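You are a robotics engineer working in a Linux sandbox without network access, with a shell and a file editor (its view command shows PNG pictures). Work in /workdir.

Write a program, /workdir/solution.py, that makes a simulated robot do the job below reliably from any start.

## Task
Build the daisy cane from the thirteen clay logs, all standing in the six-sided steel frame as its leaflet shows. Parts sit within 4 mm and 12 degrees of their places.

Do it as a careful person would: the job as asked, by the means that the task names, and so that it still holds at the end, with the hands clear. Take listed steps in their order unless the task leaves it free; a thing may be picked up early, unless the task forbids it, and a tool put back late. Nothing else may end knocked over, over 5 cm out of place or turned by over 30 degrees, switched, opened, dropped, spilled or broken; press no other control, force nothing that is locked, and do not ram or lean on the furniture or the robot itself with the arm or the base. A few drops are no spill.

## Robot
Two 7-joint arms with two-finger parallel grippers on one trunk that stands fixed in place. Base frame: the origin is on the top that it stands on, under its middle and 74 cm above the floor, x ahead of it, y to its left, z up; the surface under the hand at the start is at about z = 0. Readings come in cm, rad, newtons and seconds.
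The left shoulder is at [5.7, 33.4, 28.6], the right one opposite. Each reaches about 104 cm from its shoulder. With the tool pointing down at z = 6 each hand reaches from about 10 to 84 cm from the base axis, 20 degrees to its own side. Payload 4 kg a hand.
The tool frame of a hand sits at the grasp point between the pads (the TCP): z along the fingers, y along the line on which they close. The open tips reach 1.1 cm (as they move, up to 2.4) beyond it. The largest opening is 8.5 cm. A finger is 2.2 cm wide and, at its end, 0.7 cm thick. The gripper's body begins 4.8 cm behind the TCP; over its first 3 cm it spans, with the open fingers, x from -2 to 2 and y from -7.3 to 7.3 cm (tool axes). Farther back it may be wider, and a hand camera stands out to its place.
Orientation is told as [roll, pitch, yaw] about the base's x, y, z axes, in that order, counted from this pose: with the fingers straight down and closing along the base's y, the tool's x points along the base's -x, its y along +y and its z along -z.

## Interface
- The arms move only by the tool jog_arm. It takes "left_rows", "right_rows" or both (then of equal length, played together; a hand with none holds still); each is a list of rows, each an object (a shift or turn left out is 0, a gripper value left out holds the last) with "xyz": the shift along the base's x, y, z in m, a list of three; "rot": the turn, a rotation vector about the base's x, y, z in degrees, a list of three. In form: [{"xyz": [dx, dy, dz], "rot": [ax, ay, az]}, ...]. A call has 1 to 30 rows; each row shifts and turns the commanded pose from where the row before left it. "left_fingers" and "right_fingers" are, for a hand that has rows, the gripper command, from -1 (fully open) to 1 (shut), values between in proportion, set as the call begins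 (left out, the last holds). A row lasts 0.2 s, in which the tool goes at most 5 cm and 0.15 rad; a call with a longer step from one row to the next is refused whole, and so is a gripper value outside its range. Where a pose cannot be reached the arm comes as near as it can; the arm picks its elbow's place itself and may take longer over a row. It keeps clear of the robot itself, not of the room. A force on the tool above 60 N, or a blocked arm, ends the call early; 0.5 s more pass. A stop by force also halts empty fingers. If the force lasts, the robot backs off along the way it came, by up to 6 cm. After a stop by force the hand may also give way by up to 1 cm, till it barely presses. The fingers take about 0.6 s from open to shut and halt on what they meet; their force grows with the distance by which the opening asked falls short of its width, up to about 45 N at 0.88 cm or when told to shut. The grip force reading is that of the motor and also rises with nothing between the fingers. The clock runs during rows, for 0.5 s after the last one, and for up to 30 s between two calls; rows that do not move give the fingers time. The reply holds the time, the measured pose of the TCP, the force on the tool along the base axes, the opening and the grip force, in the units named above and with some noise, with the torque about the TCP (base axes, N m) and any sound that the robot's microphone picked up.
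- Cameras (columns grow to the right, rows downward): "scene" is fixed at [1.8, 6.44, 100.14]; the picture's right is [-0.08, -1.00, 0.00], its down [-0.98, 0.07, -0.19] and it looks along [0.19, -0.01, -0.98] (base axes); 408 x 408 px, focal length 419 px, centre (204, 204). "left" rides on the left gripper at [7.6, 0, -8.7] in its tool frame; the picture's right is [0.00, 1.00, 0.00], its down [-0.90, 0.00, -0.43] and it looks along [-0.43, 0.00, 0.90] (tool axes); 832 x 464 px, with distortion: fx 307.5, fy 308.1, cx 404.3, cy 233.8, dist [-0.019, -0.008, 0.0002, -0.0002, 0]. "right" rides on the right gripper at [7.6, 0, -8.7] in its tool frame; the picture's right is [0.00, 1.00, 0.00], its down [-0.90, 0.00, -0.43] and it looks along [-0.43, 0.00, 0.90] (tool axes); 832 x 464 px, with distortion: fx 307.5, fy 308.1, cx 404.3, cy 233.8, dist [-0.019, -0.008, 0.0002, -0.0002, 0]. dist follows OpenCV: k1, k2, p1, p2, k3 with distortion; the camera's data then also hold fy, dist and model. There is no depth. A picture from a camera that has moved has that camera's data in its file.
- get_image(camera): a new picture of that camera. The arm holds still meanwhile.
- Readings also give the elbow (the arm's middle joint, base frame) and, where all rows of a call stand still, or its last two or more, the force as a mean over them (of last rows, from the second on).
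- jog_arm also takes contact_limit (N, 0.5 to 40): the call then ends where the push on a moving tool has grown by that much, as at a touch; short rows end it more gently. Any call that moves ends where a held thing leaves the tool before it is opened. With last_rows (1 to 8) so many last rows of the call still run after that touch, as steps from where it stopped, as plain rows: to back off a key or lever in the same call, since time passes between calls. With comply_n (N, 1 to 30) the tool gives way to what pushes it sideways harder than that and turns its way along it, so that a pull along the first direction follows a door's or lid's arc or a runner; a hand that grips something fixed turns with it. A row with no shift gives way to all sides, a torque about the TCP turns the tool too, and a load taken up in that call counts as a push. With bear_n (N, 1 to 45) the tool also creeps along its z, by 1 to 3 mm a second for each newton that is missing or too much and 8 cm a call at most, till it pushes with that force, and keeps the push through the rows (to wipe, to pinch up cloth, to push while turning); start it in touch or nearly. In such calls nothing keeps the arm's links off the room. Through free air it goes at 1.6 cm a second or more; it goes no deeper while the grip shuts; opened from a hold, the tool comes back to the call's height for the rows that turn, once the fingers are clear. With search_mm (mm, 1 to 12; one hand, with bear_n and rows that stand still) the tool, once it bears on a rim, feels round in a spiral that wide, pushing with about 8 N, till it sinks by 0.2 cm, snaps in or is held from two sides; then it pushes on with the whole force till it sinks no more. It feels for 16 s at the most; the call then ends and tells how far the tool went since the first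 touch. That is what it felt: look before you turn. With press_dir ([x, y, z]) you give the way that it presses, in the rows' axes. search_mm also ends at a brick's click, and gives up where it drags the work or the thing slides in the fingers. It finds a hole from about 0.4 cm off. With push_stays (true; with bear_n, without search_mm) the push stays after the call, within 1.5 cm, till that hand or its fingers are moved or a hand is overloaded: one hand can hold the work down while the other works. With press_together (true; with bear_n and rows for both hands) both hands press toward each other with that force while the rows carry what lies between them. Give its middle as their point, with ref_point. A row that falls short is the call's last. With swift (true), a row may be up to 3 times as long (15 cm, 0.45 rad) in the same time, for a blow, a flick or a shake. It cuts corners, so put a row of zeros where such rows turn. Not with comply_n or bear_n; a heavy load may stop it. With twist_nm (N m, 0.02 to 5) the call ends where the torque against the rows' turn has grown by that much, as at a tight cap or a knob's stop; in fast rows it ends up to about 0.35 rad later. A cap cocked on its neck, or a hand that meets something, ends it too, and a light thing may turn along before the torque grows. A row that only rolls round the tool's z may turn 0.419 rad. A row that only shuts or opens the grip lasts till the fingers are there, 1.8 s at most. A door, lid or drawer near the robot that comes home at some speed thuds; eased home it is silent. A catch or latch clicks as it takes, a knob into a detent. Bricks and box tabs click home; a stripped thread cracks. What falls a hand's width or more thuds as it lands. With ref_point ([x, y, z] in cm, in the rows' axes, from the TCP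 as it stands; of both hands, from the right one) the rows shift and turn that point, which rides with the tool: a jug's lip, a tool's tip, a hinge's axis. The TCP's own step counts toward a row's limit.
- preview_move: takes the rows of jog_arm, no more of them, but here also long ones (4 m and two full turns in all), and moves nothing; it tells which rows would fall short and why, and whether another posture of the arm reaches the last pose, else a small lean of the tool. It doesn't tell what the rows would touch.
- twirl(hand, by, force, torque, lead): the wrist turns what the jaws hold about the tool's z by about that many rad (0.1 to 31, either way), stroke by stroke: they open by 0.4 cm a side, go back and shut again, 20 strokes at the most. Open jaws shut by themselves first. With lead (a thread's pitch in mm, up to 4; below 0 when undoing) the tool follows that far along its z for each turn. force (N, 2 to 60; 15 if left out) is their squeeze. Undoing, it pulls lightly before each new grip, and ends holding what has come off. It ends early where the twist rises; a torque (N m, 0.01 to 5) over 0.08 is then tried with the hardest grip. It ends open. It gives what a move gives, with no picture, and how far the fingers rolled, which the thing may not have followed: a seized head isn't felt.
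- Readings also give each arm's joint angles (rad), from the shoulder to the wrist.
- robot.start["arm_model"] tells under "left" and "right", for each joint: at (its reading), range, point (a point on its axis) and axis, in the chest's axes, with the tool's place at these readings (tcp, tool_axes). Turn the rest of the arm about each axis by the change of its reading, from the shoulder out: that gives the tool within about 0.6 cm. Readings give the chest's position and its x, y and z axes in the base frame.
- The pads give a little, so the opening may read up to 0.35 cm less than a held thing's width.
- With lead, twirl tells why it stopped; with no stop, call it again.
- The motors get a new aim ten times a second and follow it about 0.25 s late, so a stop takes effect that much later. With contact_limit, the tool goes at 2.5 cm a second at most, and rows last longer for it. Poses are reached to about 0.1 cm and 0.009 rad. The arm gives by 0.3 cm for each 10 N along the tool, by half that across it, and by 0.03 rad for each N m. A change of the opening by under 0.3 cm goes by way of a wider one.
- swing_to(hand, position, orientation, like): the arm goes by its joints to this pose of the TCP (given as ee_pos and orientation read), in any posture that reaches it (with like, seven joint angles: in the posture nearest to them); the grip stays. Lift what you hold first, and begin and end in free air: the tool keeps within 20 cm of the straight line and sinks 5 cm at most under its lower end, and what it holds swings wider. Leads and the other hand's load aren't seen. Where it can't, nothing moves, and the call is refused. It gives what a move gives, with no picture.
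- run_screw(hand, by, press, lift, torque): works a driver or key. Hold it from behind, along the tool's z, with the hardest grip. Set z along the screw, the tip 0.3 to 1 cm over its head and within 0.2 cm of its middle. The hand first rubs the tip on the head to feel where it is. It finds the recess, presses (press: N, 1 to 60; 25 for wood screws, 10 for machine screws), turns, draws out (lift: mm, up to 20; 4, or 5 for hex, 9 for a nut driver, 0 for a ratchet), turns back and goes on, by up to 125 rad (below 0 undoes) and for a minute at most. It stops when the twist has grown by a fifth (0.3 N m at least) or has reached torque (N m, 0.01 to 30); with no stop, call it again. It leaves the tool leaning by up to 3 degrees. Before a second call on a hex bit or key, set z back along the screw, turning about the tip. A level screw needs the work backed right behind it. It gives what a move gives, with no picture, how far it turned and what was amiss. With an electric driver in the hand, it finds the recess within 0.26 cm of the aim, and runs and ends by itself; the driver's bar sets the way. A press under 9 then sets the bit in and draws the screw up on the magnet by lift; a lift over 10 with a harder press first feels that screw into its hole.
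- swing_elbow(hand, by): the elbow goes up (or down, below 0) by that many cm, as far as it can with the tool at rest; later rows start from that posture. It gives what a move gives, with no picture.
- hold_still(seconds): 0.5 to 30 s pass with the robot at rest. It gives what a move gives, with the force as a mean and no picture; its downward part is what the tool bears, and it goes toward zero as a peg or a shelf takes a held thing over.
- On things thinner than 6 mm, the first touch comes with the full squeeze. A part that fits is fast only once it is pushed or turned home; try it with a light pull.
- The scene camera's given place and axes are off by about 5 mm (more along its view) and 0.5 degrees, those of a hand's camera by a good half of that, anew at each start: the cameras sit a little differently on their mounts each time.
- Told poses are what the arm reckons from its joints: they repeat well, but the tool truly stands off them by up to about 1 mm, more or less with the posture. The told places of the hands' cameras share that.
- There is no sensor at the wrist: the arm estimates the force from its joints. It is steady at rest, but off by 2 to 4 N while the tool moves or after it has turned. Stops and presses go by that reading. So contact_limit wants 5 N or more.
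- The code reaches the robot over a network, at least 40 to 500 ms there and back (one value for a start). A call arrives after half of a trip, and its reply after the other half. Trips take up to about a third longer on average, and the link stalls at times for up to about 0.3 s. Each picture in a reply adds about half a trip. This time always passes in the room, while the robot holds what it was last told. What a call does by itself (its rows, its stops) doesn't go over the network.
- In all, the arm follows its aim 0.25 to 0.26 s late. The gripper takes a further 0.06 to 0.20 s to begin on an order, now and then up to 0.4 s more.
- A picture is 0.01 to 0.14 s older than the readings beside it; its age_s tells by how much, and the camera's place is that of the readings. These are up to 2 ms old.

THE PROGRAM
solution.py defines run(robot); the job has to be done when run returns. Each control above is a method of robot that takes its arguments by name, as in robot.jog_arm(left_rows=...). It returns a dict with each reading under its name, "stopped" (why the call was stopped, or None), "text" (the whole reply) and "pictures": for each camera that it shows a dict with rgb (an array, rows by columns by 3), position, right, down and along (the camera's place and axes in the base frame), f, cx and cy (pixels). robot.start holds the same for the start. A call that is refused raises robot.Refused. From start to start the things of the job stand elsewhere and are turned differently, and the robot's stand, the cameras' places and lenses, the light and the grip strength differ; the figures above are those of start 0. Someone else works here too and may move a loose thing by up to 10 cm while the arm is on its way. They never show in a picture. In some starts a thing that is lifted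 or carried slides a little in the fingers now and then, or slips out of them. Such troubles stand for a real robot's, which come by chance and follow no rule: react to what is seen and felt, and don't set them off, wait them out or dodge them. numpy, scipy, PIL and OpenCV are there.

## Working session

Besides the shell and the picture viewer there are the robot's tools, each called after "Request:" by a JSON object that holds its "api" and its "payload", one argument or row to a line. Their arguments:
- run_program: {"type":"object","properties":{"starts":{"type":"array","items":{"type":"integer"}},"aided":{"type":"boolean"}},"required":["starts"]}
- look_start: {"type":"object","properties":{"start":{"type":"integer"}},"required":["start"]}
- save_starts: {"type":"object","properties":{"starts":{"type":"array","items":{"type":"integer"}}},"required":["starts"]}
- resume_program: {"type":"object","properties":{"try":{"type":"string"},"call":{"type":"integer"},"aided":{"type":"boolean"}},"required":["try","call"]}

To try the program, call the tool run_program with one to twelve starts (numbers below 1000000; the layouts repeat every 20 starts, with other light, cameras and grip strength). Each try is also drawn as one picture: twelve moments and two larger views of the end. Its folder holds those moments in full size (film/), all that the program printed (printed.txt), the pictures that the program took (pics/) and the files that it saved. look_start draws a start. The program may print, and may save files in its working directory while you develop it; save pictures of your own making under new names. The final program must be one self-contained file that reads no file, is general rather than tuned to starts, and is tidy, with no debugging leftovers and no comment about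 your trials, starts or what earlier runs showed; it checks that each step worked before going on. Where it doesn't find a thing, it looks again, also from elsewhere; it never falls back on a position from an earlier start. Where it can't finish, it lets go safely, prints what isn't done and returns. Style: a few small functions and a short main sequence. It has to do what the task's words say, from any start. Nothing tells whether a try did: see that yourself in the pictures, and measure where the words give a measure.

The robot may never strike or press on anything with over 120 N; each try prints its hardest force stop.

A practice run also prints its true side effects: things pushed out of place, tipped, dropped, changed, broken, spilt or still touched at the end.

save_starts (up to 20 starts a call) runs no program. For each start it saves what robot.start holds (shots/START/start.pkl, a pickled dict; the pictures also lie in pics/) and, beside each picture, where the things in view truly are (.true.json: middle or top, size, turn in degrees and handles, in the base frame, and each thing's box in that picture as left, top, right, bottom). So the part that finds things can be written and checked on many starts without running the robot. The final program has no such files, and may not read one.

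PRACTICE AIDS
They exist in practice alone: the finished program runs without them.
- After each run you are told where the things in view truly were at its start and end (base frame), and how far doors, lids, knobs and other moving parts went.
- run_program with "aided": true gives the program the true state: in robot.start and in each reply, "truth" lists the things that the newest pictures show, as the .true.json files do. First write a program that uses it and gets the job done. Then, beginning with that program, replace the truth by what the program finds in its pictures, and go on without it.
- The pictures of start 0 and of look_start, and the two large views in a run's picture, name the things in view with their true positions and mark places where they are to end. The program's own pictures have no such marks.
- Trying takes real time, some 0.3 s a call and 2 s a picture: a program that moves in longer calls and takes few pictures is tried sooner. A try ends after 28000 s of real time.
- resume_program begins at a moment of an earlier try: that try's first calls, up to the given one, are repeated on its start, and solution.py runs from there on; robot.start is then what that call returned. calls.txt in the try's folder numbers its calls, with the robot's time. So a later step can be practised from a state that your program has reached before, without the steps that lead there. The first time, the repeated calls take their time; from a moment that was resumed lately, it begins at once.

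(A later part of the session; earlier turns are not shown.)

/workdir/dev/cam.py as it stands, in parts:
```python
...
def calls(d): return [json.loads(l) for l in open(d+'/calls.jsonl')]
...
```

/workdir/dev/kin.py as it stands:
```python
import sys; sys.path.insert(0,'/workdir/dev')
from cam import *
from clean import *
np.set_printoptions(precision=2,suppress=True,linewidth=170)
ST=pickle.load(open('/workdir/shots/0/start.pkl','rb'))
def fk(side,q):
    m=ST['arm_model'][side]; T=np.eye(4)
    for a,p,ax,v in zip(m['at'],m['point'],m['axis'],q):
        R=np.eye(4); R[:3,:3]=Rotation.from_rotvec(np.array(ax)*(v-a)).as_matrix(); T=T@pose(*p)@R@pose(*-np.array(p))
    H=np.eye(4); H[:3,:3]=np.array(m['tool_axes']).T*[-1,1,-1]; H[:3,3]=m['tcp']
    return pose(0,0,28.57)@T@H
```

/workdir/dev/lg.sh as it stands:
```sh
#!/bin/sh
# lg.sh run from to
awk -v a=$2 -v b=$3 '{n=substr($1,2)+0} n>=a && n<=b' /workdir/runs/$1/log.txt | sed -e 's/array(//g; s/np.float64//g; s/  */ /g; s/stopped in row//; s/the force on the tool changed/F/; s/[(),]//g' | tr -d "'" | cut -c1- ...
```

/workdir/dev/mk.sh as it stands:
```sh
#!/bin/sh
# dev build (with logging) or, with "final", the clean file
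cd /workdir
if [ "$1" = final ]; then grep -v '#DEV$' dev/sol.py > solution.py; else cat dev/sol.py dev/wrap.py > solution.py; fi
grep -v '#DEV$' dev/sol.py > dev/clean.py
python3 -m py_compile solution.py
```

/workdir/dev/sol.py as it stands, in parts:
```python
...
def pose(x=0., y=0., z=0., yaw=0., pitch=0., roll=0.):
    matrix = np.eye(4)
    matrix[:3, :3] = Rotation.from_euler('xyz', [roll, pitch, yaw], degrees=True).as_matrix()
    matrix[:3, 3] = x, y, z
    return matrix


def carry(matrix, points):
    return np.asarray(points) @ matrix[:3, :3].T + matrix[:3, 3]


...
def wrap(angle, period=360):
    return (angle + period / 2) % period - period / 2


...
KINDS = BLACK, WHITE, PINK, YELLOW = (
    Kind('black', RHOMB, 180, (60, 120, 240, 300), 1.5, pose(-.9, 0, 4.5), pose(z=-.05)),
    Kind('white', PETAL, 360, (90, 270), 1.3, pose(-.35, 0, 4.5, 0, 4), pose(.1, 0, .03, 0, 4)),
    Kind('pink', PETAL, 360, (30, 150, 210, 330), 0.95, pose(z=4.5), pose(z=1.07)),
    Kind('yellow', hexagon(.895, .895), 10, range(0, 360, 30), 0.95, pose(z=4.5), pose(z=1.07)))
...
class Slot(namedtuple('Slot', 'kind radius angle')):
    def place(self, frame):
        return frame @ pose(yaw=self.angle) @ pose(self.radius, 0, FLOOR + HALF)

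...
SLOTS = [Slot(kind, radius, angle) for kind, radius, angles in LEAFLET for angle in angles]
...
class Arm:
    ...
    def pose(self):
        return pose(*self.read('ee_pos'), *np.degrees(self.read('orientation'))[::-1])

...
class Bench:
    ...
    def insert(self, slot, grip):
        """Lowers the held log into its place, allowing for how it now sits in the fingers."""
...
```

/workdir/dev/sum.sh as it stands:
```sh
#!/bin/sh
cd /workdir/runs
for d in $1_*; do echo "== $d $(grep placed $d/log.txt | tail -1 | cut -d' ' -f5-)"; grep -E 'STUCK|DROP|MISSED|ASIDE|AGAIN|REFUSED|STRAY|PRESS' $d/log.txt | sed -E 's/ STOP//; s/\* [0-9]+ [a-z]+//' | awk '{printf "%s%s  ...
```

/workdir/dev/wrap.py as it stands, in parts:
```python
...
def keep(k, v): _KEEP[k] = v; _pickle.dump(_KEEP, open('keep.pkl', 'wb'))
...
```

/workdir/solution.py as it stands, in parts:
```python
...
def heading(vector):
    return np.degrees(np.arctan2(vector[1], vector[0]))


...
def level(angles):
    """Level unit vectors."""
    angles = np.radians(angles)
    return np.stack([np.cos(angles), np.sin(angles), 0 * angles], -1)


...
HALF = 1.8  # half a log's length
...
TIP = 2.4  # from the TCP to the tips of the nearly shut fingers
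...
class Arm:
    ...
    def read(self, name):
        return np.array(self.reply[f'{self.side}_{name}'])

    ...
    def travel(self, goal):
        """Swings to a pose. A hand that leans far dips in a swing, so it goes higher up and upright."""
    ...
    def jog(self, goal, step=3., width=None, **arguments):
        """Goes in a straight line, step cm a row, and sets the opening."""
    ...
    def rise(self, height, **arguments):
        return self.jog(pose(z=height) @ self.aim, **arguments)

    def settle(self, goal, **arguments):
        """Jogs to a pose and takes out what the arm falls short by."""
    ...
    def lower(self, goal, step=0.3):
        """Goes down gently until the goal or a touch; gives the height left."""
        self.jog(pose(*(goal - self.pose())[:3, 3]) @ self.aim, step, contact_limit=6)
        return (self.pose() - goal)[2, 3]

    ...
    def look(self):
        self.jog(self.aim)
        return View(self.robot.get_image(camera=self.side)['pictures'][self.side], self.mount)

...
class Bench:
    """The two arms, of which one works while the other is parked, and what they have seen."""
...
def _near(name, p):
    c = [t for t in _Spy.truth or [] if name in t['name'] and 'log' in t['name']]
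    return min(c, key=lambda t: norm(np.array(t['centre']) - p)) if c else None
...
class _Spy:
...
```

Request:
{"api": "run_program", "payload": {
  "starts": [20,21,22,23,24,25,26,27,28,29,30,31],
  "aided": true
}}

```text
start 20: the program ran to its end; ended at 1153 s after 471 calls; force stops 0; side effects: none; picture: runs/017_start20/film.png
truly, at the start (base frame, cm): black filler log middle [14.8, 12.5, 1.8], turned 71.0 degrees; black filler log middle [29.0, 27.5, 1.8], turned -113.0 degrees; black filler log middle [21.7, 18.8, 1.8], turned -118.0 degrees; black filler log middle [39.0, 27.0, 1.8], turned 153.0 degrees; white petal log middle [28.1, 18.4, 1.8], turned -139.0 degrees; pink petal log middle [35.1, -16.2, 1.8], turned 85.0 degrees; white petal log middle [40.6, 15.8, 1.8], turned 133.0 degrees; pink petal log middle [35.1, -21.2, 1.8], turned 22.0 degrees; white petal log middle [23.9, -6.6, 1.8], turned 105.0 degrees; pink petal log middle [33.2, -4.9, 1.8], turned -24.0 degrees; round yellow log middle [18.7, -2.1, 1.8], turned -14.0 degrees; sign post middle [42.0, 51.3, 11.2], turned -90.0 degrees; sign post middle [42.0, 55.7, 11.2], turned -90.0 degrees; slotted rail middle [35.5, 35.5, 1.0], turned 0.0 degrees; slotted rail middle [35.5, 40.4, 1.0], turned 0.0 degrees; stepped cheek middle [32.0, 51.3, 6.6], turned -90.0 degrees
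truly, at the end (base frame, cm): black filler log middle [36.0, 3.2, 2.7], turned 148.0 degrees; black filler log middle [29.9, 3.2, 2.7], turned -151.0 degrees; black filler log middle [33.0, 8.5, 2.7], turned -91.0 degrees; black filler log middle [36.0, 6.6, 2.7], turned 31.0 degrees; black filler log middle [29.9, 6.8, 2.7], turned 150.0 degrees; black filler log middle [33.0, 1.5, 2.7], turned 92.0 degrees; white petal log middle [34.2, 2.9, 2.7], turned -59.0 degrees; pink petal log middle [31.7, 3.0, 2.7], turned -119.0 degrees; white petal log middle [34.2, 7.1, 2.7], turned 62.0 degrees; pink petal log middle [31.9, 7.2, 2.7], turned 120.0 degrees; white petal log middle [30.6, 5.1, 2.7], turned -179.0 degrees; pink petal log middle [35.3, 4.9, 2.7], turned 1.0 degrees; round yellow log middle [32.9, 5.1, 2.7], turned -15.0 degrees
The cane is built.
{'STUCK': 1}

start 21: the program ran to its end; ended at 1063 s after 468 calls; force stops 0; side effects: none; picture: runs/017_start21/film.png
truly, at the start (base frame, cm): black filler log middle [24.1, 18.4, 1.8], turned 76.0 degrees; black filler log middle [23.8, 22.8, 1.8], turned -120.0 degrees; black filler log middle [41.8, 3.4, 1.8], turned -22.0 degrees; black filler log middle [26.2, -14.6, 1.8], turned 89.0 degrees; black filler log middle [25.3, -11.0, 1.8], turned 70.0 degrees; black filler log middle [14.2, 7.6, 1.8], turned -143.0 degrees; white petal log middle [19.5, 6.4, 1.8], turned -13.0 degrees; pink petal log middle [25.5, -26.4, 1.8], turned 67.0 degrees; white petal log middle [37.4, 19.2, 1.8], turned -32.0 degrees; pink petal log middle [11.2, -3.0, 1.8], turned -113.0 degrees; white petal log middle [29.8, -5.1, 1.8], turned 174.0 degrees; pink petal log middle [37.5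, 9.0, 1.8], turned 14.0 degrees; round yellow log middle [42.7, -3.3, 1.8], turned 7.0 degrees; cane leaflet middle [56.8, 8.6, 13.3], turned -90.0 degrees; slotted rail middle [30.5, 35.5, 1.0], turned 0.0 degrees; sign post middle [37.0, 51.3, 11.2], turned -90.0 degrees
truly, at the end (base frame, cm): black filler log middle [31.0, 6.8, 2.7], turned -150.0 degrees; black filler log middle [24.9, 6.8, 2.7], turned 151.0 degrees; black filler log middle [31.0, 3.2, 2.7], turned 151.0 degrees; black filler log middle [28.0, 8.5, 2.7], turned 89.0 degrees; black filler log middle [24.9, 3.2, 2.7], turned -151.0 degrees; black filler log middle [28.0, 1.4, 2.7], turned -90.0 degrees; white petal log middle [29.2, 7.1, 2.7], turned 62.0 degrees; pink petal log middle [26.8, 2.8, 2.7], turned -121.0 degrees; white petal log middle [25.6, 5.1, 2.7], turned -178.0 degrees; pink petal log middle [26.7, 7.1, 2.7], turned 121.0 degrees; white petal log middle [29.2, 2.9, 2.7], turned -58.0 degrees; pink petal log middle [30.3, 4.9, 2.7], turned 0.0 degrees; round yellow log middle [28.0, 4.9, 2.7], turned 12.0 degrees
The cane is built.
{}

start 22: the program ran to its end; ended at 1118 s after 492 calls; force stops 0; side effects: none; picture: runs/017_start22/film.png
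truly, at the start (base frame, cm): black filler log middle [37.6, 19.3, 1.8], turned 31.0 degrees; black filler log middle [11.5, 16.9, 1.8], turned 115.0 degrees; black filler log middle [40.5, 27.4, 1.8], turned -13.0 degrees; black filler log middle [40.0, -8.2, 1.8], turned -160.0 degrees; black filler log middle [43.5, 18.3, 1.8], turned 167.0 degrees; black filler log middle [46.2, 13.7, 1.8], turned -141.0 degrees; white petal log middle [24.1, 27.8, 1.8], turned 133.0 degrees; pink petal log middle [36.1, 30.8, 1.8], turned 109.0 degrees; white petal log middle [30.5, -9.0, 1.8], turned 152.0 degrees; pink petal log middle [36.0, -3.5, 1.8], turned -107.0 degrees; white petal log middle [47.8, -9.5, 1.8], turned -25.0 degrees; pink petal log middle [17.5, 8.9, 1.8], turned -72.0 degrees; round yellow log middle [41.2, 1.1, 1.8], turned -169.0 degrees; cane leaflet middle [62.4, 10.0, 13.3], turned -90.0 degrees; sign post middle [42.0, 56.3, 11.2], turned -90.0 degrees; steel cane frame middle [33.0, 10.0, 1.1], turned -90.0 degrees
truly, at the end (base frame, cm): black filler log middle [36.1, 11.7, 2.7], turned -150.0 degrees; black filler log middle [32.9, 13.5, 2.7], turned -90.0 degrees; black filler log middle [30.0, 8.2, 2.7], turned 29.0 degrees; black filler log middle [29.9, 11.8, 2.7], turned 150.0 degrees; black filler log middle [36.0, 8.2, 2.7], turned -31.0 degrees; black filler log middle [33.0, 6.4, 2.7], turned -90.0 degrees; white petal log middle [34.1, 7.8, 2.7], turned -59.0 degrees; pink petal log middle [35.3, 9.9, 2.7], turned 0.0 degrees; white petal log middle [34.4, 12.1, 2.7], turned 62.0 degrees; pink petal log middle [31.9, 12.0, 2.7], turned 129.0 degrees; white petal log middle [30.6, 10.1, 2.7], turned -178.0 degrees; pink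 petal log middle [31.8, 7.9, 2.7], turned -121.0 degrees; round yellow log middle [32.9, 10.0, 2.7], turned -169.0 degrees
The cane is built.
{'STUCK': 1, 'MISSED': 1}

start 23: the program ran to its end; ended at 1208 s after 474 calls; force stops 0; side effects: none; picture: runs/017_start23/film.png
truly, at the start (base frame, cm): black filler log middle [14.3, -6.1, 1.8], turned -77.0 degrees; black filler log middle [28.2, 23.6, 1.8], turned -101.0 degrees; black filler log middle [23.5, -23.6, 1.8], turned -84.0 degrees; black filler log middle [45.4, -10.5, 1.8], turned -148.0 degrees; black filler log middle [22.0, 2.1, 1.8], turned -35.0 degrees; black filler log middle [24.1, 8.6, 1.8], turned 149.0 degrees; white petal log middle [44.3, 20.3, 1.8], turned -125.0 degrees; pink petal log middle [36.7, 22.4, 1.8], turned 104.0 degrees; white petal log middle [33.9, -10.0, 1.8], turned -153.0 degrees; pink petal log middle [32.8, 11.5, 1.8], turned 180.0 degrees; pink petal log middle [21.9, -34.2, 1.8], turned 174.0 degrees; round yellow log middle [41.7, 5.2, 1.8], turned -85.0 degrees; sign post middle [42.0, 46.3, 11.2], turned -90.0 degrees; sign post middle [42.0, 50.7, 11.2], turned -90.0 degrees; slotted rail middle [35.5, 30.5, 1.0], turned 0.0 degrees; slotted rail middle [35.5, 35.4, 1.0], turned 0.0 degrees
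truly, at the end (base frame, cm): black filler log middle [30.1, -1.8, 2.7], turned -151.0 degrees; black filler log middle [33.0, 3.5, 2.7], turned 86.0 degrees; black filler log middle [30.0, 1.8, 2.7], turned -28.0 degrees; black filler log middle [33.0, -3.6, 2.7], turned -90.0 degrees; black filler log middle [36.0, 1.7, 2.7], turned 33.0 degrees; black filler log middle [36.1, -1.8, 2.7], turned 150.0 degrees; white petal log middle [34.3, -2.1, 2.7], turned -59.0 degrees; pink petal log middle [35.4, -0.1, 2.7], turned 0.0 degrees; white petal log middle [34.2, 2.0, 2.7], turned 61.0 degrees; pink petal log middle [31.9, -2.1, 2.7], turned -120.0 degrees; white petal log middle [30.6, 0.0, 2.7], turned -179.0 degrees; pink petal log middle [31.8, 2.1, 2.7], turned 118.0 degrees; round yellow log middle [33.0, 0.1, 2.7], turned -80.0 degrees
The cane is built.
{}

start 24: the program ran to its end; ended at 1138 s after 466 calls; force stops 0; side effects: none; picture: runs/017_start24/film.png
truly, at the start (base frame, cm): black filler log middle [41.1, 5.0, 1.8], turned 31.0 degrees; black filler log middle [42.6, -14.5, 1.8], turned 141.0 degrees; black filler log middle [30.0, 10.3, 1.8], turned 13.0 degrees; black filler log middle [38.7, -26.1, 1.8], turned 71.0 degrees; black filler log middle [16.8, -14.0, 1.8], turned -44.0 degrees; black filler log middle [29.3, 18.4, 1.8], turned 178.0 degrees; white petal log middle [46.9, 8.3, 1.8], turned 83.0 degrees; pink petal log middle [31.5, -9.5, 1.8], turned -22.0 degrees; white petal log middle [35.1, 13.9, 1.8], turned 166.0 degrees; pink petal log middle [20.1, -1.7, 1.8], turned -132.0 degrees; white petal log middle [43.1, -20.7, 1.8], turned 55.0 degrees; pink petal log middle [35.9, -17.2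, 1.8], turned 121.0 degrees; round yellow log middle [30.6, -13.9, 1.8], turned -66.0 degrees; cane leaflet middle [62.2, 1.6, 13.3], turned -91.0 degrees; slotted rail middle [35.5, 30.5, 1.0], turned 0.0 degrees; steel cane frame middle [33.0, 0.0, 1.1], turned -90.0 degrees
truly, at the end (base frame, cm): black filler log middle [36.0, 1.7, 2.7], turned -149.0 degrees; black filler log middle [32.9, -3.5, 2.7], turned 91.0 degrees; black filler log middle [36.0, -1.6, 2.7], turned 149.0 degrees; black filler log middle [33.0, 3.6, 2.7], turned 91.0 degrees; black filler log middle [30.0, 1.8, 2.7], turned 151.0 degrees; black filler log middle [30.0, -1.7, 2.7], turned -151.0 degrees; white petal log middle [30.6, 0.0, 2.7], turned -180.0 degrees; pink petal log middle [31.9, 2.1, 2.7], turned 119.0 degrees; white petal log middle [34.2, 2.2, 2.7], turned 62.0 degrees; pink petal log middle [35.3, 0.0, 2.7], turned 1.0 degrees; white petal log middle [34.2, -2.1, 2.7], turned -58.0 degrees; pink petal log middle [31.8, -2.1, 2.7], turned -121.0 degrees; round yellow log middle [33.0, -0.1, 2.7], turned -65.0 degrees
The cane is built.
{}

start 25: the program ran to its end; ended at 1243 s after 514 calls; force stops 0; side effects: none; picture: runs/017_start25/film.png
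truly, at the start (base frame, cm): black filler log middle [4.3, 24.3, 1.8], turned 113.0 degrees; black filler log middle [15.8, 15.7, 1.8], turned 34.0 degrees; black filler log middle [38.2, 29.9, 1.8], turned -156.0 degrees; black filler log middle [12.9, -6.7, 1.8], turned -60.0 degrees; black filler log middle [39.0, 20.9, 1.8], turned -28.0 degrees; black filler log middle [41.1, 41.1, 1.8], turned 54.0 degrees; white petal log middle [33.9, 29.6, 1.8], turned -174.0 degrees; pink petal log middle [27.3, -15.4, 1.8], turned -41.0 degrees; white petal log middle [29.8, -8.7, 1.8], turned -99.0 degrees; pink petal log middle [10.7, 19.9, 1.8], turned -70.0 degrees; white petal log middle [10.8, 14.0, 1.8], turned -91.0 degrees; pink petal log middle [33.7, -1.7, 1.8], turned 13.0 degrees; round yellow log middle [39.8, -0.4, 1.8], turned 77.0 degrees; sign post middle [37.0, 61.3, 11.2], turned -90.0 degrees; sign post middle [37.0, 65.7, 11.2], turned -90.0 degrees; cane leaflet middle [55.8, 13.9, 13.3], turned -88.0 degrees
truly, at the end (base frame, cm): black filler log middle [24.9, 13.2, 2.7], turned -150.0 degrees; black filler log middle [30.9, 16.7, 2.7], turned -146.0 degrees; black filler log middle [28.0, 11.5, 2.7], turned -90.0 degrees; black filler log middle [25.0, 16.8, 2.7], turned -29.0 degrees; black filler log middle [31.1, 13.2, 2.7], turned 149.0 degrees; black filler log middle [27.9, 18.5, 2.7], turned -90.0 degrees; white petal log middle [29.1, 17.0, 2.7], turned 60.0 degrees; pink petal log middle [26.8, 17.0, 2.7], turned 121.0 degrees; white petal log middle [25.6, 14.9, 2.7], turned 180.0 degrees; pink petal log middle [30.4, 14.9, 2.7], turned 1.0 degrees; white petal log middle [29.1, 12.9, 2.7], turned -59.0 degrees; pink petal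 log middle [26.9, 12.9, 2.7], turned -118.0 degrees; round yellow log middle [28.0, 14.9, 2.7], turned 79.0 degrees
The cane is built.
{'REFUSED': 2, 'ASIDE': 1, 'STUCK': 1}

start 26: the program ran to its end; ended at 1029 s after 467 calls; force stops 0; side effects: none; picture: runs/017_start26/film.png
truly, at the start (base frame, cm): black filler log middle [19.1, -5.8, 1.8], turned 123.0 degrees; black filler log middle [30.1, -10.0, 1.8], turned 22.0 degrees; black filler log middle [37.4, 27.0, 1.8], turned 27.0 degrees; black filler log middle [40.5, -8.7, 1.8], turned -5.0 degrees; black filler log middle [11.2, -10.7, 1.8], turned -38.0 degrees; black filler log middle [37.0, 8.7, 1.8], turned 116.0 degrees; white petal log middle [31.1, 18.3, 1.8], turned 111.0 degrees; pink petal log middle [37.2, 3.2, 1.8], turned -104.0 degrees; white petal log middle [42.3, 7.3, 1.8], turned -143.0 degrees; pink petal log middle [28.3, -31.3, 1.8], turned -31.0 degrees; white petal log middle [17.4, 12.7, 1.8], turned 83.0 degrees; pink petal log middle [26.9, -25.0, 1.8], turned 37.0 degrees; round yellow log middle [28.5, -14.3, 1.8], turned 166.0 degrees; cane leaflet middle [55.9, -3.9, 13.3], turned -89.0 degrees; steel cane frame middle [28.0, 5.0, 1.1], turned -90.0 degrees; slotted rail middle [30.5, 35.5, 1.0], turned 0.0 degrees
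truly, at the end (base frame, cm): black filler log middle [31.1, 3.4, 2.7], turned -29.0 degrees; black filler log middle [28.0, 1.5, 2.7], turned 91.0 degrees; black filler log middle [28.0, 8.5, 2.7], turned -93.0 degrees; black filler log middle [24.9, 6.8, 2.7], turned -30.0 degrees; black filler log middle [24.9, 3.2, 2.7], turned -151.0 degrees; black filler log middle [31.1, 6.7, 2.7], turned -150.0 degrees; white petal log middle [29.3, 2.9, 2.7], turned -59.0 degrees; pink petal log middle [26.9, 7.2, 2.7], turned 122.0 degrees; white petal log middle [25.6, 5.0, 2.7], turned -177.0 degrees; pink petal log middle [30.4, 5.0, 2.7], turned 2.0 degrees; white petal log middle [29.2, 7.1, 2.7], turned 62.0 degrees; pink petal log middle [26.8, 2.9, 2.7], turned -119.0 degrees; round yellow log middle [28.1, 4.9, 2.7], turned 170.0 degrees
The cane is built.
{'MISSED': 1}

start 27: the program ran to its end; ended at 1007 s after 453 calls; force stops 0; side effects: none; picture: runs/017_start27/film.png
truly, at the start (base frame, cm): black filler log middle [48.7, 4.7, 1.8], turned 84.0 degrees; black filler log middle [19.4, -12.6, 1.8], turned 160.0 degrees; black filler log middle [45.3, -0.9, 1.8], turned 100.0 degrees; black filler log middle [43.4, 12.3, 1.8], turned 26.0 degrees; black filler log middle [49.8, -17.2, 1.8], turned -82.0 degrees; black filler log middle [39.0, 13.5, 1.8], turned -61.0 degrees; white petal log middle [33.0, 11.9, 1.8], turned 179.0 degrees; pink petal log middle [24.0, 6.3, 1.8], turned -138.0 degrees; white petal log middle [37.9, 23.9, 1.8], turned -65.0 degrees; pink petal log middle [41.9, -11.9, 1.8], turned -159.0 degrees; white petal log middle [48.0, -9.4, 1.8], turned 132.0 degrees; pink petal log middle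 [30.0, -12.3, 1.8], turned 41.0 degrees; round yellow log middle [44.3, -17.7, 1.8], turned -115.0 degrees; cane leaflet middle [63.1, -1.3, 13.3], turned -90.0 degrees; slotted rail middle [35.5, 30.5, 1.0], turned 0.0 degrees; slotted rail middle [35.5, 35.4, 1.0], turned 0.0 degrees
truly, at the end (base frame, cm): black filler log middle [30.1, -1.8, 2.7], turned 28.0 degrees; black filler log middle [30.0, 1.8, 2.7], turned -30.0 degrees; black filler log middle [36.1, 1.8, 2.7], turned -150.0 degrees; black filler log middle [33.0, -3.4, 2.7], turned 91.0 degrees; black filler log middle [33.0, 3.5, 2.7], turned -90.0 degrees; black filler log middle [36.0, -1.7, 2.7], turned -31.0 degrees; white petal log middle [34.2, 2.1, 2.7], turned 61.0 degrees; pink petal log middle [35.4, 0.1, 2.7], turned 1.0 degrees; white petal log middle [30.5, 0.1, 2.7], turned -178.0 degrees; pink petal log middle [31.8, -2.1, 2.7], turned -120.0 degrees; white petal log middle [34.2, -2.0, 2.7], turned -59.0 degrees; pink petal log middle [31.9, 2.0, 2.7], turned 121.0 degrees; round yellow log middle [33.0, 0.0, 2.7], turned -117.0 degrees
The cane is built.
{}

start 28: the program ran to its end; ended at 1199 s after 496 calls; force stops 0; side effects: none; picture: runs/017_start28/film.png
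truly, at the start (base frame, cm): black filler log middle [17.5, -1.4, 1.8], turned -28.0 degrees; black filler log middle [15.7, 22.1, 1.8], turned 140.0 degrees; black filler log middle [42.0, 27.5, 1.8], turned 148.0 degrees; black filler log middle [21.0, 4.7, 1.8], turned -150.0 degrees; black filler log middle [14.9, -15.5, 1.8], turned 34.0 degrees; black filler log middle [46.4, 15.1, 1.8], turned -149.0 degrees; white petal log middle [46.5, 7.6, 1.8], turned 116.0 degrees; pink petal log middle [25.8, -15.2, 1.8], turned 109.0 degrees; white petal log middle [26.1, 20.4, 1.8], turned 89.0 degrees; pink petal log middle [41.9, -3.7, 1.8], turned 135.0 degrees; white petal log middle [32.6, -7.5, 1.8], turned -6.0 degrees; pink petal log middle [31.0, -14.7, 1.8], turned -21.0 degrees; round yellow log middle [11.1, 6.1, 1.8], turned -109.0 degrees; cane leaflet middle [62.4, 5.0, 13.3], turned -90.0 degrees; slotted rail middle [35.5, 35.5, 1.0], turned 0.0 degrees; steel cane frame middle [33.0, 5.0, 1.1], turned -90.0 degrees
truly, at the end (base frame, cm): black filler log middle [36.1, 3.2, 2.7], turned -32.0 degrees; black filler log middle [29.9, 6.8, 2.7], turned -30.0 degrees; black filler log middle [30.1, 3.3, 2.7], turned 30.0 degrees; black filler log middle [36.0, 6.7, 2.7], turned -148.0 degrees; black filler log middle [33.0, 8.6, 2.7], turned 90.0 degrees; black filler log middle [33.0, 1.5, 2.7], turned -87.0 degrees; white petal log middle [34.3, 2.9, 2.7], turned -60.0 degrees; pink petal log middle [31.8, 7.1, 2.7], turned 121.0 degrees; white petal log middle [30.5, 5.1, 2.7], turned -177.0 degrees; pink petal log middle [35.3, 5.0, 2.7], turned 4.0 degrees; white petal log middle [34.2, 7.2, 2.7], turned 59.0 degrees; pink petal log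 middle [31.8, 2.9, 2.7], turned -118.0 degrees; round yellow log middle [32.9, 5.0, 2.7], turned -112.0 degrees
The cane is built.
{'STUCK': 2}

start 29: the program ran to its end; ended at 1081 s after 455 calls; force stops 0; side effects: none; picture: runs/017_start29/film.png
truly, at the start (base frame, cm): black filler log middle [39.7, 20.6, 1.8], turned -34.0 degrees; black filler log middle [32.0, 9.2, 1.8], turned 173.0 degrees; black filler log middle [28.0, -15.0, 1.8], turned -118.0 degrees; black filler log middle [45.1, 1.3, 1.8], turned 56.0 degrees; black filler log middle [16.4, -5.6, 1.8], turned 109.0 degrees; black filler log middle [18.0, 6.6, 1.8], turned 85.0 degrees; white petal log middle [16.4, 13.1, 1.8], turned 5.0 degrees; pink petal log middle [35.0, -29.2, 1.8], turned -130.0 degrees; white petal log middle [23.6, 2.7, 1.8], turned 173.0 degrees; pink petal log middle [37.5, -18.9, 1.8], turned -113.0 degrees; white petal log middle [44.5, 7.4, 1.8], turned 27.0 degrees; pink petal log middle [47.7, -10.0, 1.8], turned -93.0 degrees; round yellow log middle [38.5, -10.0, 1.8], turned -99.0 degrees; cane leaflet middle [62.4, 0.0, 13.3], turned -90.0 degrees; steel cane frame middle [33.0, 0.0, 1.1], turned -90.0 degrees; slotted rail middle [35.5, 30.5, 1.0], turned 0.0 degrees
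truly, at the end (base frame, cm): black filler log middle [32.9, 3.5, 2.7], turned 90.0 degrees; black filler log middle [36.1, 1.7, 2.7], turned 33.0 degrees; black filler log middle [33.0, -3.4, 2.7], turned 89.0 degrees; black filler log middle [36.0, -1.7, 2.7], turned 150.0 degrees; black filler log middle [30.0, 1.7, 2.7], turned -30.0 degrees; black filler log middle [30.1, -1.7, 2.7], turned 30.0 degrees; white petal log middle [30.6, 0.1, 2.7], turned -178.0 degrees; pink petal log middle [31.9, 2.0, 2.7], turned 124.0 degrees; white petal log middle [34.2, 2.0, 2.7], turned 63.0 degrees; pink petal log middle [35.3, 0.0, 2.7], turned 1.0 degrees; white petal log middle [34.2, -2.1, 2.7], turned -60.0 degrees; pink petal log middle [31.8, -2.0, 2.7], turned -118.0 degrees; round yellow log middle [32.9, 0.0, 2.7], turned -100.0 degrees
The cane is built.
{'STUCK': 1}

start 30: the program ran to its end; ended at 1398 s after 505 calls; force stops 0; side effects: none; picture: runs/017_start30/film.png
truly, at the start (base frame, cm): black filler log middle [43.0, 15.5, 1.8], turned -61.0 degrees; black filler log middle [32.1, 7.7, 1.8], turned -12.0 degrees; black filler log middle [37.2, 7.8, 1.8], turned 106.0 degrees; black filler log middle [20.8, -21.4, 1.8], turned -178.0 degrees; black filler log middle [48.6, 16.9, 1.8], turned 19.0 degrees; black filler log middle [21.3, -7.6, 1.8], turned 129.0 degrees; white petal log middle [16.3, -3.0, 1.8], turned 90.0 degrees; pink petal log middle [32.4, -36.8, 1.8], turned 115.0 degrees; white petal log middle [48.2, -12.5, 1.8], turned -120.0 degrees; pink petal log middle [45.6, -2.4, 1.8], turned -138.0 degrees; white petal log middle [25.0, -14.3, 1.8], turned 18.0 degrees; pink petal log middle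 [33.7, -15.5, 1.8], turned 166.0 degrees; round yellow log middle [11.9, -24.3, 1.8], turned 119.0 degrees; cane leaflet middle [62.4, -5.0, 13.3], turned -90.0 degrees; slotted rail middle [35.5, 25.5, 1.0], turned 0.0 degrees; steel cane frame middle [33.0, -5.0, 1.1], turned -90.0 degrees
truly, at the end (base frame, cm): black filler log middle [29.9, -3.2, 2.7], turned 149.0 degrees; black filler log middle [36.1, -6.7, 2.7], turned 150.0 degrees; black filler log middle [33.0, -8.5, 2.7], turned 92.0 degrees; black filler log middle [29.9, -6.7, 2.7], turned 30.0 degrees; black filler log middle [32.9, -1.5, 2.7], turned -91.0 degrees; black filler log middle [36.0, -3.3, 2.7], turned -150.0 degrees; white petal log middle [34.3, -7.1, 2.7], turned -62.0 degrees; pink petal log middle [35.3, -4.9, 2.7], turned 2.0 degrees; white petal log middle [30.6, -4.8, 2.7], turned -180.0 degrees; pink petal log middle [31.8, -2.9, 2.7], turned 121.0 degrees; white petal log middle [34.2, -2.9, 2.7], turned 63.0 degrees; pink petal log middle [31.9, -7.1, 2.7], turned -108.0 degrees; round yellow log middle [33.0, -5.0, 2.7], turned 125.0 degrees
The cane is built.
{'REFUSED': 6, 'ASIDE': 1, 'MISSED': 1}

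start 31: the program ran to its end; ended at 1064 s after 466 calls; force stops 0; side effects: none; picture: runs/017_start31/film.png
truly, at the start (base frame, cm): black filler log middle [26.3, 18.2, 1.8], turned -50.0 degrees; black filler log middle [38.8, -4.4, 1.8], turned -175.0 degrees; black filler log middle [37.4, -36.6, 1.8], turned -36.0 degrees; black filler log middle [36.9, -22.7, 1.8], turned -36.0 degrees; black filler log middle [14.2, 5.1, 1.8], turned 88.0 degrees; black filler log middle [18.0, -0.7, 1.8], turned -103.0 degrees; white petal log middle [23.9, 10.3, 1.8], turned -77.0 degrees; pink petal log middle [43.2, -6.9, 1.8], turned 9.0 degrees; white petal log middle [37.7, 12.1, 1.8], turned 19.0 degrees; pink petal log middle [36.2, -13.8, 1.8], turned -27.0 degrees; white petal log middle [15.2, 19.4, 1.8], turned 139.0 degrees; pink petal log middle [30.7, 9.9, 1.8], turned -58.0 degrees; round yellow log middle [21.9, -12.4, 1.8], turned -157.0 degrees; cane leaflet middle [57.5, -5.8, 13.3], turned -90.0 degrees; steel cane frame middle [28.0, 0.0, 1.1], turned -90.0 degrees; slotted rail middle [30.5, 30.5, 1.0], turned 0.0 degrees
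truly, at the end (base frame, cm): black filler log middle [24.9, -1.8, 2.7], turned -150.0 degrees; black filler log middle [31.0, -1.6, 2.7], turned -31.0 degrees; black filler log middle [28.0, 3.5, 2.7], turned -90.0 degrees; black filler log middle [25.0, 1.8, 2.7], turned -28.0 degrees; black filler log middle [27.9, -3.5, 2.7], turned 88.0 degrees; black filler log middle [31.1, 1.8, 2.7], turned 30.0 degrees; white petal log middle [29.3, 2.1, 2.7], turned 62.0 degrees; pink petal log middle [26.9, 1.9, 2.7], turned 122.0 degrees; white petal log middle [29.1, -2.1, 2.7], turned -58.0 degrees; pink petal log middle [30.3, 0.0, 2.7], turned 0.0 degrees; white petal log middle [25.6, 0.0, 2.7], turned -179.0 degrees; pink petal log middle [26.7, -2.0, 2.7], turned -119.0 degrees; round yellow log middle [28.0, -0.1, 2.7], turned -156.0 degrees
The cane is built.
{}
```

```bash
cd /workdir && dev/sum.sh 017 && cat > dev/tr.py <<'E'
"tr.py run slot from to: true error of the log nearest this slot through the calls"
import sys; sys.path.insert(0,'/workdir/dev')
from kin import *
d='/workdir/runs/'+sys.argv[1]; slots=[SLOTS[int(i)] for i in sys.argv[2].split(',')]
K=pickle.load(open(d+'/keep.pkl','rb')); F=pose(*K['right'][0][:2,3].round()); last=None
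for c in calls(d):
    if not int(sys.argv[3])<=c['n']<=int(sys.argv[4]): continue
    out=[]
    for s in slots:
        P=s.place(F); T=[t for t in c['truth'] or [] if s.kind.name in t['name'] and 'log' in t['name'] and norm(t['centre'][:2]-P[:2,3])<1.5]
        if T: t=T[0]; out.append(f"{carry(inv(P),t['centre']).round(2)} y{wrap(t['yaw']-s.angle,s.kind.period):.0f} t{t['tilt']}")
        else: out.append('-')
    if out!=last and set(out)!={'-'}: print(c['n'],c['stack'][2:4],*out,c['state'].get('grip_width',''),c['state'].get('contact_force',''))
    if set(out)!={'-'}: last=out
E
python3 dev/tr.py 017_start30 11 380 505; echo; python3 dev/tr.py 017_start22 10 350 505
```

```text
== 017_start20 0.7/0.5 0.1/0.2 0.3/0.2 0.2/0.1 0.2/0.1 0.2/0.1 0.1/0.2 0.1/0.1 0.4/0.3 0.1/0.4 0.4/0.4 0.4/0.3 0.3/0.4
STUCK[253] 
== 017_start21 0.4/0.2 0.4/0.2 0.0/0.1 0.1/0.1 0.9/0.1 0.1/0.1 0.2/0.2 0.1/0.2 0.2/0.3 0.3/0.4 0.2/0.2 0.2/0.3 0.1/0.2
== 017_start22 0.1/0.2 0.3/0.2 0.2/0.1 0.2/0.2 0.2/0.1 0.3/0.3 0.3/0.5 0.4/0.4 0.3/0.3 0.5/0.4 0.7/0.8 0.2/0.1 0.3/0.3
STUCK[284] MISSED[315] 
== 017_start23 0.3/0.3 0.2/0.1 0.6/0.1 0.3/0.5 0.5/0.2 0.5/0.3 0.1/0.2 0.2/0.2 0.1/0.1 0.2/0.3 0.2/0.2 0.3/0.3 0.2/0.2
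== 017_start24 0.3/0.3 0.7/0.5 0.2/0.3 0.3/0.3 0.2/0.2 0.2/0.1 0.3/0.3 0.1/0.2 0.2/0.0 0.3/0.3 0.3/0.3 0.2/0.1 0.1/0.4
== 017_start25 0.2/0.5 0.1/0.1 0.2/0.1 0.1/0.1 0.1/0.2 0.3/0.3 0.4/0.3 0.2/0.3 0.1/0.3 0.3/0.3 0.0/0.2 0.1/0.3 0.1/0.2
REFUSED[145] REFUSED[153] ASIDE[161] STUCK[300] 
== 017_start26 0.4/0.2 0.5/0.4 0.2/0.1 0.2/0.1 0.2/0.1 0.3/0.2 0.2/0.2 0.4/0.2 0.3/0.2 0.2/0.2 0.5/0.4 0.2/0.1 0.2/0.4
MISSED[364] 
== 017_start27 0.2/0.1 0.3/0.3 0.3/0.4 0.2/0.5 0.3/0.2 0.1/0.1 0.1/0.1 0.4/0.2 0.3/0.3 0.3/0.3 0.2/0.3 0.2/0.0 0.2/0.2
== 017_start28 0.1/0.3 0.5/0.2 0.4/0.2 0.5/0.5 0.2/0.1 0.3/0.1 0.3/0.3 0.3/0.2 0.3/0.3 0.3/0.3 0.3/0.1 0.1/0.2 0.3/0.3
STUCK[191] STUCK[472] 
== 017_start29 0.2/0.3 0.3/0.3 0.4/0.4 0.6/0.5 0.2/0.3 0.3/0.3 0.3/0.2 0.0/0.0 0.2/0.3 0.2/0.3 0.3/0.3 0.2/0.2 0.2/0.3
STUCK[92] 
== 017_start30 0.4/0.3 0.1/0.2 0.2/0.2 0.0/0.2 0.1/0.1 0.3/0.3 0.3/0.2 0.4/0.2 0.4/0.5 0.3/0.4 0.1/0.1 0.9/1.0 0.2/0.4
REFUSED[416] REFUSED[416] REFUSED[416] REFUSED[416] REFUSED[416] REFUSED[416] ASIDE[429] MISSED[458] 
== 017_start31 0.1/0.1 0.5/0.5 0.3/0.3 0.2/0.1 0.3/0.2 0.5/0.1 0.2/0.2 0.3/0.3 0.1/0.1 0.2/0.3 0.4/0.5 0.3/0.3 0.1/0.3
391 ['travel', 'insert'] [ 0.06 -0.08  7.  ] y0 t0 2.16 [-3.2, 3.1, 3.5]
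392 ['insert', 'fill'] [0.01 0.01 4.4 ] y0 t0 2.16 [-3.5, 3.1, 3.4]
393 ['look', 'insert'] [0.01 0.01 4.5 ] y0 t0 2.16 [-3.3, 3.3, 3.3]
395 ['settle', 'insert'] [ 0.06 -0.08  4.6 ] y0 t0 2.16 [-2.7, 4.2, 4.2]
396 ['settle', 'insert'] [0.1  0.06 4.7 ] y0 t0 2.16 [-3.3, 4.2, 3.6]
397 ['settle', 'insert'] [ 0.06 -0.08  4.5 ] y0 t0 2.16 [-3.7, 4.1, 3.8]
398 ['lower', 'insert'] [ 0.06 -0.08  1.2 ] y0 t0 2.16 [0.3, -0.1, 0.6]
399 ['let_go', 'insert'] [-0.35  0.03  0.  ] y13 t0 2.66 [0.6, 0.1, 1.1]
486 ['lower', 'insert'] [-0.04  0.1   0.  ] y12 t0 1.8 [0.8, 0.4, 0.0]

406 ['travel', 'insert'] [-0.08  0.04  6.9 ] y1 t1 2.18 [-1.3, 1.5, -0.8]
407 ['insert', 'fill'] [-0.08  0.04  4.4 ] y1 t1 2.18 [-0.9, 2.2, -1.2]
410 ['settle', 'insert'] [ 0.01 -0.01  4.6 ] y1 t1 2.18 [-1.2, 2.0, -0.8]
411 ['lower', 'insert'] [ 0.01 -0.01  1.1 ] y1 t1 2.18 [1.1, 0.4, 0.5]
412 ['let_go', 'insert'] [-0.13 -0.05  0.  ] y9 t0 2.69 [0.6, 0.4, 0.0]
```

```bash
cd /workdir && cat > dev/rel.py <<'E'
"rel.py NNN...: how logs move at release"
import sys; sys.path.insert(0,'/workdir/dev')
from kin import *
rows={k.name:[] for k in KINDS}
for d in sorted(sum([glob.glob(f'/workdir/runs/{r}_*') for r in sys.argv[1:]],[])):
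    K=pickle.load(open(d+'/keep.pkl','rb')); F=pose(*K['right'][0][:2,3].round()); C=calls(d)
    for a,b,c in zip(C,C[1:],C[3:]):
        if a['stack'][2:4]==['lower','insert'] and b['stack'][2:4]==['let_go','insert']:
            p=np.array(a['state']['ee_pos'])-[0,0,3]
            L=lambda r:min([t for t in r['truth'] if 'log' in t['name']],key=lambda t:norm(t['centre']-p))
            t0,t1=L(a),L(c); s=min(SLOTS,key=lambda s:norm(s.place(F)[:3,3]-t0['centre'])); P=s.place(F)
            e=lambda t:[*carry(inv(P),t['centre']),wrap(t['yaw']-s.angle,s.kind.period)]
            rows[s.kind.name].append((d[-8:],a['n'],np.array(e(t0)),np.array(e(t1)),a['state']['gripper_force'],t0['tilt']))
for k,R in rows.items():
    A=np.array([r[2] for r in R]);B=np.array([r[3] for r in R])
    print(k,len(R),'before',A.mean(0),A.std(0),'after',B.mean(0),B.std(0),'max',abs(B).max(0))
    for r in R:
        if k=='pink' and (abs(r[3][3])>3 or norm(r[3][:2])>.2): print('  ',*r)
E
python3 dev/rel.py 012 013 016 017
```

```text
black 153 before [-0.02  0.01  0.09 -0.2 ] [0.06 0.06 0.11 1.07] after [-0.03  0.    0.   -0.18] [0.06 0.06 0.   0.87] max [0.16 0.2  0.   5.  ]
white 69 before [0.07 0.01 0.14 0.23] [0.05 0.08 0.07 0.62] after [-0.02 -0.02  0.    1.19] [0.06 0.07 0.   0.92] max [0.21 0.15 0.   3.  ]
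pink 69 before [-0.01 -0.01  1.13  0.19] [0.07 0.06 0.09 0.57] after [-0.1  -0.02  0.    1.23] [0.11 0.08 0.   2.46] max [ 0.35  0.2   0.   13.  ]
   _start16 393 [ 0.01 -0.01  1.2   0.  ] [-0.26 -0.08  0.    0.  ] 16.0 0
   _start16 421 [-0.04  0.1   1.    1.  ] [-0.25 -0.14  0.    4.  ] 15.8 1
   _start13 441 [ 0.06 -0.08  1.2   0.  ] [-0.21 -0.    0.    0.  ] 12.2 1
   _start14 375 [-0.01  0.    1.1   0.  ] [-0.21  0.    0.    2.  ] 10.1 1
   _start14 441 [ 0.01  0.01  1.1  -1.  ] [-0.21 -0.    0.    2.  ] 10.5 0
   _start17 403 [0.01 0.01 1.2  0.  ] [-0.21 -0.    0.    9.  ] 19.6 1
   3_start3 422 [0.1  0.06 1.2  0.  ] [-0.21 -0.    0.    2.  ] 25.6 0
   _start10 616 [-0.04 -0.1   1.2   0.  ] [-0.26 -0.08  0.   -1.  ] 12.1 180
   6_start5 710 [-0.11  0.    1.2   0.  ] [-0.01  0.    0.    4.  ] 15.1 179
   6_start5 777 [-0.08 -0.04  1.2   0.  ] [-0.18  0.13  0.    0.  ] 15.6 1
   _start20 362 [-0.01  0.    1.2   1.  ] [-0.21 -0.1   0.    1.  ] 17.7 0
   _start20 424 [0.01 0.01 1.   0.  ] [-0.25 -0.14  0.    2.  ] 20.4 0
   _start22 380 [-0.11  0.    1.1   1.  ] [-0.21 -0.1   0.    1.  ] 16.1 0
   _start22 411 [ 0.01 -0.01  1.1   1.  ] [-0.13 -0.05  0.    9.  ] 18.3 1
   _start24 361 [-0.11  0.1   1.2   0.  ] [-0.21  0.    0.    1.  ] 17.1 1
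   _start27 350 [-0.01  0.1   1.1   0.  ] [-0.01  0.2   0.    0.  ] 12.6 1
   _start27 378 [0.06 0.08 1.   0.  ] [-0.26 -0.08  0.    1.  ] 11.8 1
   _start27 409 [-0.08 -0.04  1.1   1.  ] [-0.3  -0.05  0.    1.  ] 12.3 1
   _start28 367 [0.09 0.   1.1  1.  ] [-0.11  0.    0.    4.  ] 19.7 1
   _start28 436 [-0.08 -0.04  1.1   0.  ] [-0.3  -0.05  0.    3.  ] 19.6 1
   _start29 380 [-0.13 -0.05  1.3   0.  ] [-0.13 -0.05  0.    4.  ] 26.0 1
   _start29 411 [ 0.06 -0.08  1.1   0.  ] [-0.21 -0.    0.    2.  ] 26.6 0
   _start30 398 [ 0.06 -0.08  1.2   0.  ] [-0.35  0.03  0.   13.  ] 16.7 0
   _start31 388 [ 0.01 -0.01  1.    3.  ] [-0.35 -0.03  0.    3.  ] 17.5 2
yellow 23 before [-0.02 -0.01  1.07 -1.35] [0.08 0.07 0.07 3.13] after [-0.   -0.    0.   -0.17] [0.06 0.08 0.   3.02] max [0.1 0.2 0.  5. ]
```

```bash
cd /workdir && dev/lg.sh 017_start30 396 416 | head -8; sed -n 398,414p runs/017_start30/calls.txt | cut -c1-150; cat > dev/x1.py <<'E'

def run(robot):
    robot = _Spy(robot); b = Bench(robot); arm = min(b.arms, key=lambda a: a.aim[2, 3]); arm.frame = F = pose(33, -5); b.arm = arm
    def truth(s):
        t = _near(s.kind.name, s.place(F)[:3, 3]); return pose(*t['centre'], t['yaw'])
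    def tell(tag):
        arm.look(); print(tag, arm.read('contact_force'), arm.read('ee_pos')[2], *[f"{(inv(s.place(F)) @ truth(s))[:2, 3].round(2)}{wrap(heading(truth(s)[:, 0]) - s.angle, s.kind.period):.0f}" for s in SLOTS[6:12]])
    tell('start')
    for i, twist, shift, w in ((11, -13, 0, 0), (11, 0, .3, 0), (10, 8, 0, 0), (10, -8, 0, .6), (9, 8, 0, 1.), (9, -8, .15, 1.)):
        s = SLOTS[i]; log = truth(s)
        hand = log @ pose(z=HALF + TIP, yaw=90)
        arm.travel(pose(z=5) @ hand); arm.settle(pose(z=.6) @ hand, width=w)
        print('left', arm.lower(pose(z=-.1) @ hand, .1), arm.reply['stopped'])
        arm.jog(pose(*shift * level(s.angle)) @ arm.aim @ pose(yaw=twist)); tell(f'{i} {twist} {shift} {w}')
        arm.rise(4); tell('  up')
E
dev/mk.sh; cat dev/x1.py >> solution.py
```

```text
[398] down 1143.5 [ 0.02 -0.03 -3.26] tilt 0 w 2.16 16.7
[407] placed 0.4/0.3 0.1/0.2 0.3/0.1 0.1/0.2 0.0/0.1 0.4/0.3 0.3/0.2 0.4/0.2 0.4/0.5 0.4/0.4 0.2/0.1 1.1/1.1
[407] * 12 yellow 
[413] fit recognise 0.92 0.77 [-0.1  0.03 0. ] 2 0
[413] PICK yellow [ 11.8 -24.3 1.8] [1 0 0]
[413] way left 0 0.5 [-119 0 0] 1.79
[416] REFUSED swing_to [travel reach_over pick fill] {position: [11.8 -24.27 13.05] orientation: [0.0 0.0 -2.08]} it found no way there; nothing moved
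[416] way left 0 1.5 [-149 0 0] 1.79
398 1143.5 s jog_arm
399 1145.0 s jog_arm
400 1147.0 s jog_arm
401 1148.5 s jog_arm
402 1150.1 s swing_to
403 1151.5 s jog_arm
404 1152.0 s get_image
405 1153.8 s swing_to
406 1155.2 s jog_arm
407 1155.6 s get_image
408 1161.0 s swing_to
409 1162.4 s jog_arm
410 1162.8 s get_image
411 1167.5 s swing_to
412 1168.9 s jog_arm
413 1169.4 s get_image
414 1182.1 s swing_to
```

Request:
{"api": "resume_program", "payload": {
  "try": "017_start30",
  "call": 406,
  "aided": true
}}

```text
start 30: the program ran to its end; ended at 1262 s after 66 calls; force stops 0; side effects: none; picture: runs/018_start30/film.png
truly, at the start (base frame, cm): black filler log middle [43.0, 15.5, 1.8], turned -61.0 degrees; black filler log middle [32.1, 7.7, 1.8], turned -12.0 degrees; black filler log middle [37.2, 7.8, 1.8], turned 106.0 degrees; black filler log middle [20.8, -21.4, 1.8], turned -178.0 degrees; black filler log middle [48.6, 16.9, 1.8], turned 19.0 degrees; black filler log middle [21.3, -7.6, 1.8], turned 129.0 degrees; white petal log middle [16.3, -3.0, 1.8], turned 90.0 degrees; pink petal log middle [32.4, -36.8, 1.8], turned 115.0 degrees; white petal log middle [48.2, -12.5, 1.8], turned -120.0 degrees; pink petal log middle [45.6, -2.4, 1.8], turned -138.0 degrees; white petal log middle [25.0, -14.3, 1.8], turned 18.0 degrees; pink petal log middle [33.7, -15.5, 1.8], turned 166.0 degrees; round yellow log middle [11.9, -24.3, 1.8], turned 119.0 degrees; cane leaflet middle [62.4, -5.0, 13.3], turned -90.0 degrees; slotted rail middle [35.5, 25.5, 1.0], turned 0.0 degrees; steel cane frame middle [33.0, -5.0, 1.1], turned -90.0 degrees
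truly, at the end (base frame, cm): black filler log middle [29.9, -3.2, 2.7], turned 149.0 degrees; black filler log middle [36.1, -6.7, 2.7], turned 149.0 degrees; black filler log middle [33.0, -8.5, 2.7], turned 90.0 degrees; black filler log middle [29.9, -6.8, 2.7], turned 30.0 degrees; black filler log middle [32.9, -1.5, 2.7], turned -91.0 degrees; black filler log middle [36.0, -3.2, 2.7], turned -150.0 degrees; white petal log middle [34.3, -7.1, 2.7], turned -65.0 degrees; pink petal log middle [35.3, -4.9, 2.7], turned -2.0 degrees; white petal log middle [30.6, -4.8, 2.7], turned -180.0 degrees; pink petal log middle [31.8, -2.9, 2.7], turned 119.0 degrees; white petal log middle [34.2, -2.8, 2.7], turned 63.0 degrees; pink petal log middle [31.9, -7.1, 2.7], turned -120.0 degrees; round yellow log middle [11.9, -24.3, 1.8], turned 119.0 degrees; steel cane frame middle [33.0, -5.0, 1.1], turned -90.0 degrees; cane leaflet middle [62.4, -5.0, 13.3], turned -90.0 degrees; slotted rail middle [35.5, 25.5, 1.0], turned 0.0 degrees
start [ 0.7 -1.6  0.4] 10.54 [0.01 0.01]3 [0.06 0.08]-2 [-0.01 -0.2 ]0 [-0.11  0.1 ]2 [ 0.01 -0.01]1 [-0.35  0.03]13
left 0.05999999999999961 None
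11 -13 0 0 [ 1.3 -0.2  3.7] 6.86 [0.01 0.01]3 [0.06 0.08]-2 [-0.01 -0.2 ]0 [-0.11  0.1 ]2 [ 0.01 -0.01]1 [-0.35  0.03]0
  up [ 0.2 -0.7 -1. ] 10.75 [0.01 0.01]3 [0.06 0.08]-2 [-0.01 -0.2 ]0 [-0.11  0.1 ]2 [ 0.01 -0.01]1 [-0.26  0.08]0
left 0.0699999999999994 None
11 0 0.3 0 [1.4 0.3 2.1] 6.87 [0.01 0.01]3 [0.06 0.08]-2 [-0.01 -0.2 ]0 [-0.11  0.1 ]2 [ 0.01 -0.01]1 [-0.04  0.1 ]0
  up [ 0.4 -0.7 -0.5] 10.81 [0.01 0.01]3 [0.06 0.08]-2 [-0.01 -0.2 ]0 [-0.11  0.1 ]2 [ 0.01 -0.01]1 [-0.04  0.1 ]0
left 0.05999999999999961 None
10 8 0 0 [-0.1  0.8 -1. ] 6.88 [0.01 0.01]3 [0.06 0.08]-2 [-0.01 -0.2 ]0 [-0.11  0.1 ]2 [ 0.01 -0.01]1 [-0.04  0.1 ]0
  up [-0.1 -0.2 -1.7] 10.84 [0.01 0.01]3 [0.06 0.08]-2 [-0.01 -0.2 ]0 [-0.11  0.1 ]2 [ 0.01 -0.01]1 [-0.04  0.1 ]0
left 0.11999999999999922 None
10 -8 0 0.6 [0.1 0.7 0.8] 6.92 [0.01 0.01]3 [0.06 0.08]-2 [-0.01 -0.2 ]0 [-0.11  0.1 ]2 [ 0.01 -0.01]-1 [-0.04  0.1 ]0
  up [0.7 0.8 0.4] 10.88 [0.01 0.01]3 [0.06 0.08]-2 [-0.01 -0.2 ]0 [-0.11  0.1 ]2 [ 0.01 -0.01]-1 [-0.04  0.1 ]0
left 0.10999999999999943 None
9 8 0 1.0 [-1.4  0.2  2.9] 6.91 [0.01 0.01]3 [0.11 0.16]-1 [-0.01 -0.2 ]0 [-0.11  0.1 ]3 [ 0.01 -0.01]-1 [-0.04  0.1 ]0
  up [-0.4 -0.1  0. ] 10.73 [0.01 0.01]3 [0.11 0.16]-1 [-0.01 -0.2 ]0 [-0.11  0.1 ]3 [ 0.01 -0.01]-1 [-0.04  0.1 ]0
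left 0.1200000000000001 None
9 -8 0.15 1.0 [0.5 0.5 2.7] 6.92 [0.1  0.06]3 [0.06 0.08]-5 [-0.01 -0.2 ]0 [-0.11  0.1 ]-2 [ 0.01 -0.01]-1 [-0.04  0.1 ]0
  up [ 1.1 -0.6 -0.8] 10.77 [0.1  0.06]3 [0.06 0.08]-5 [-0.01 -0.2 ]0 [-0.11  0.1 ]-2 [ 0.01 -0.01]-1 [-0.04  0.1 ]0
```

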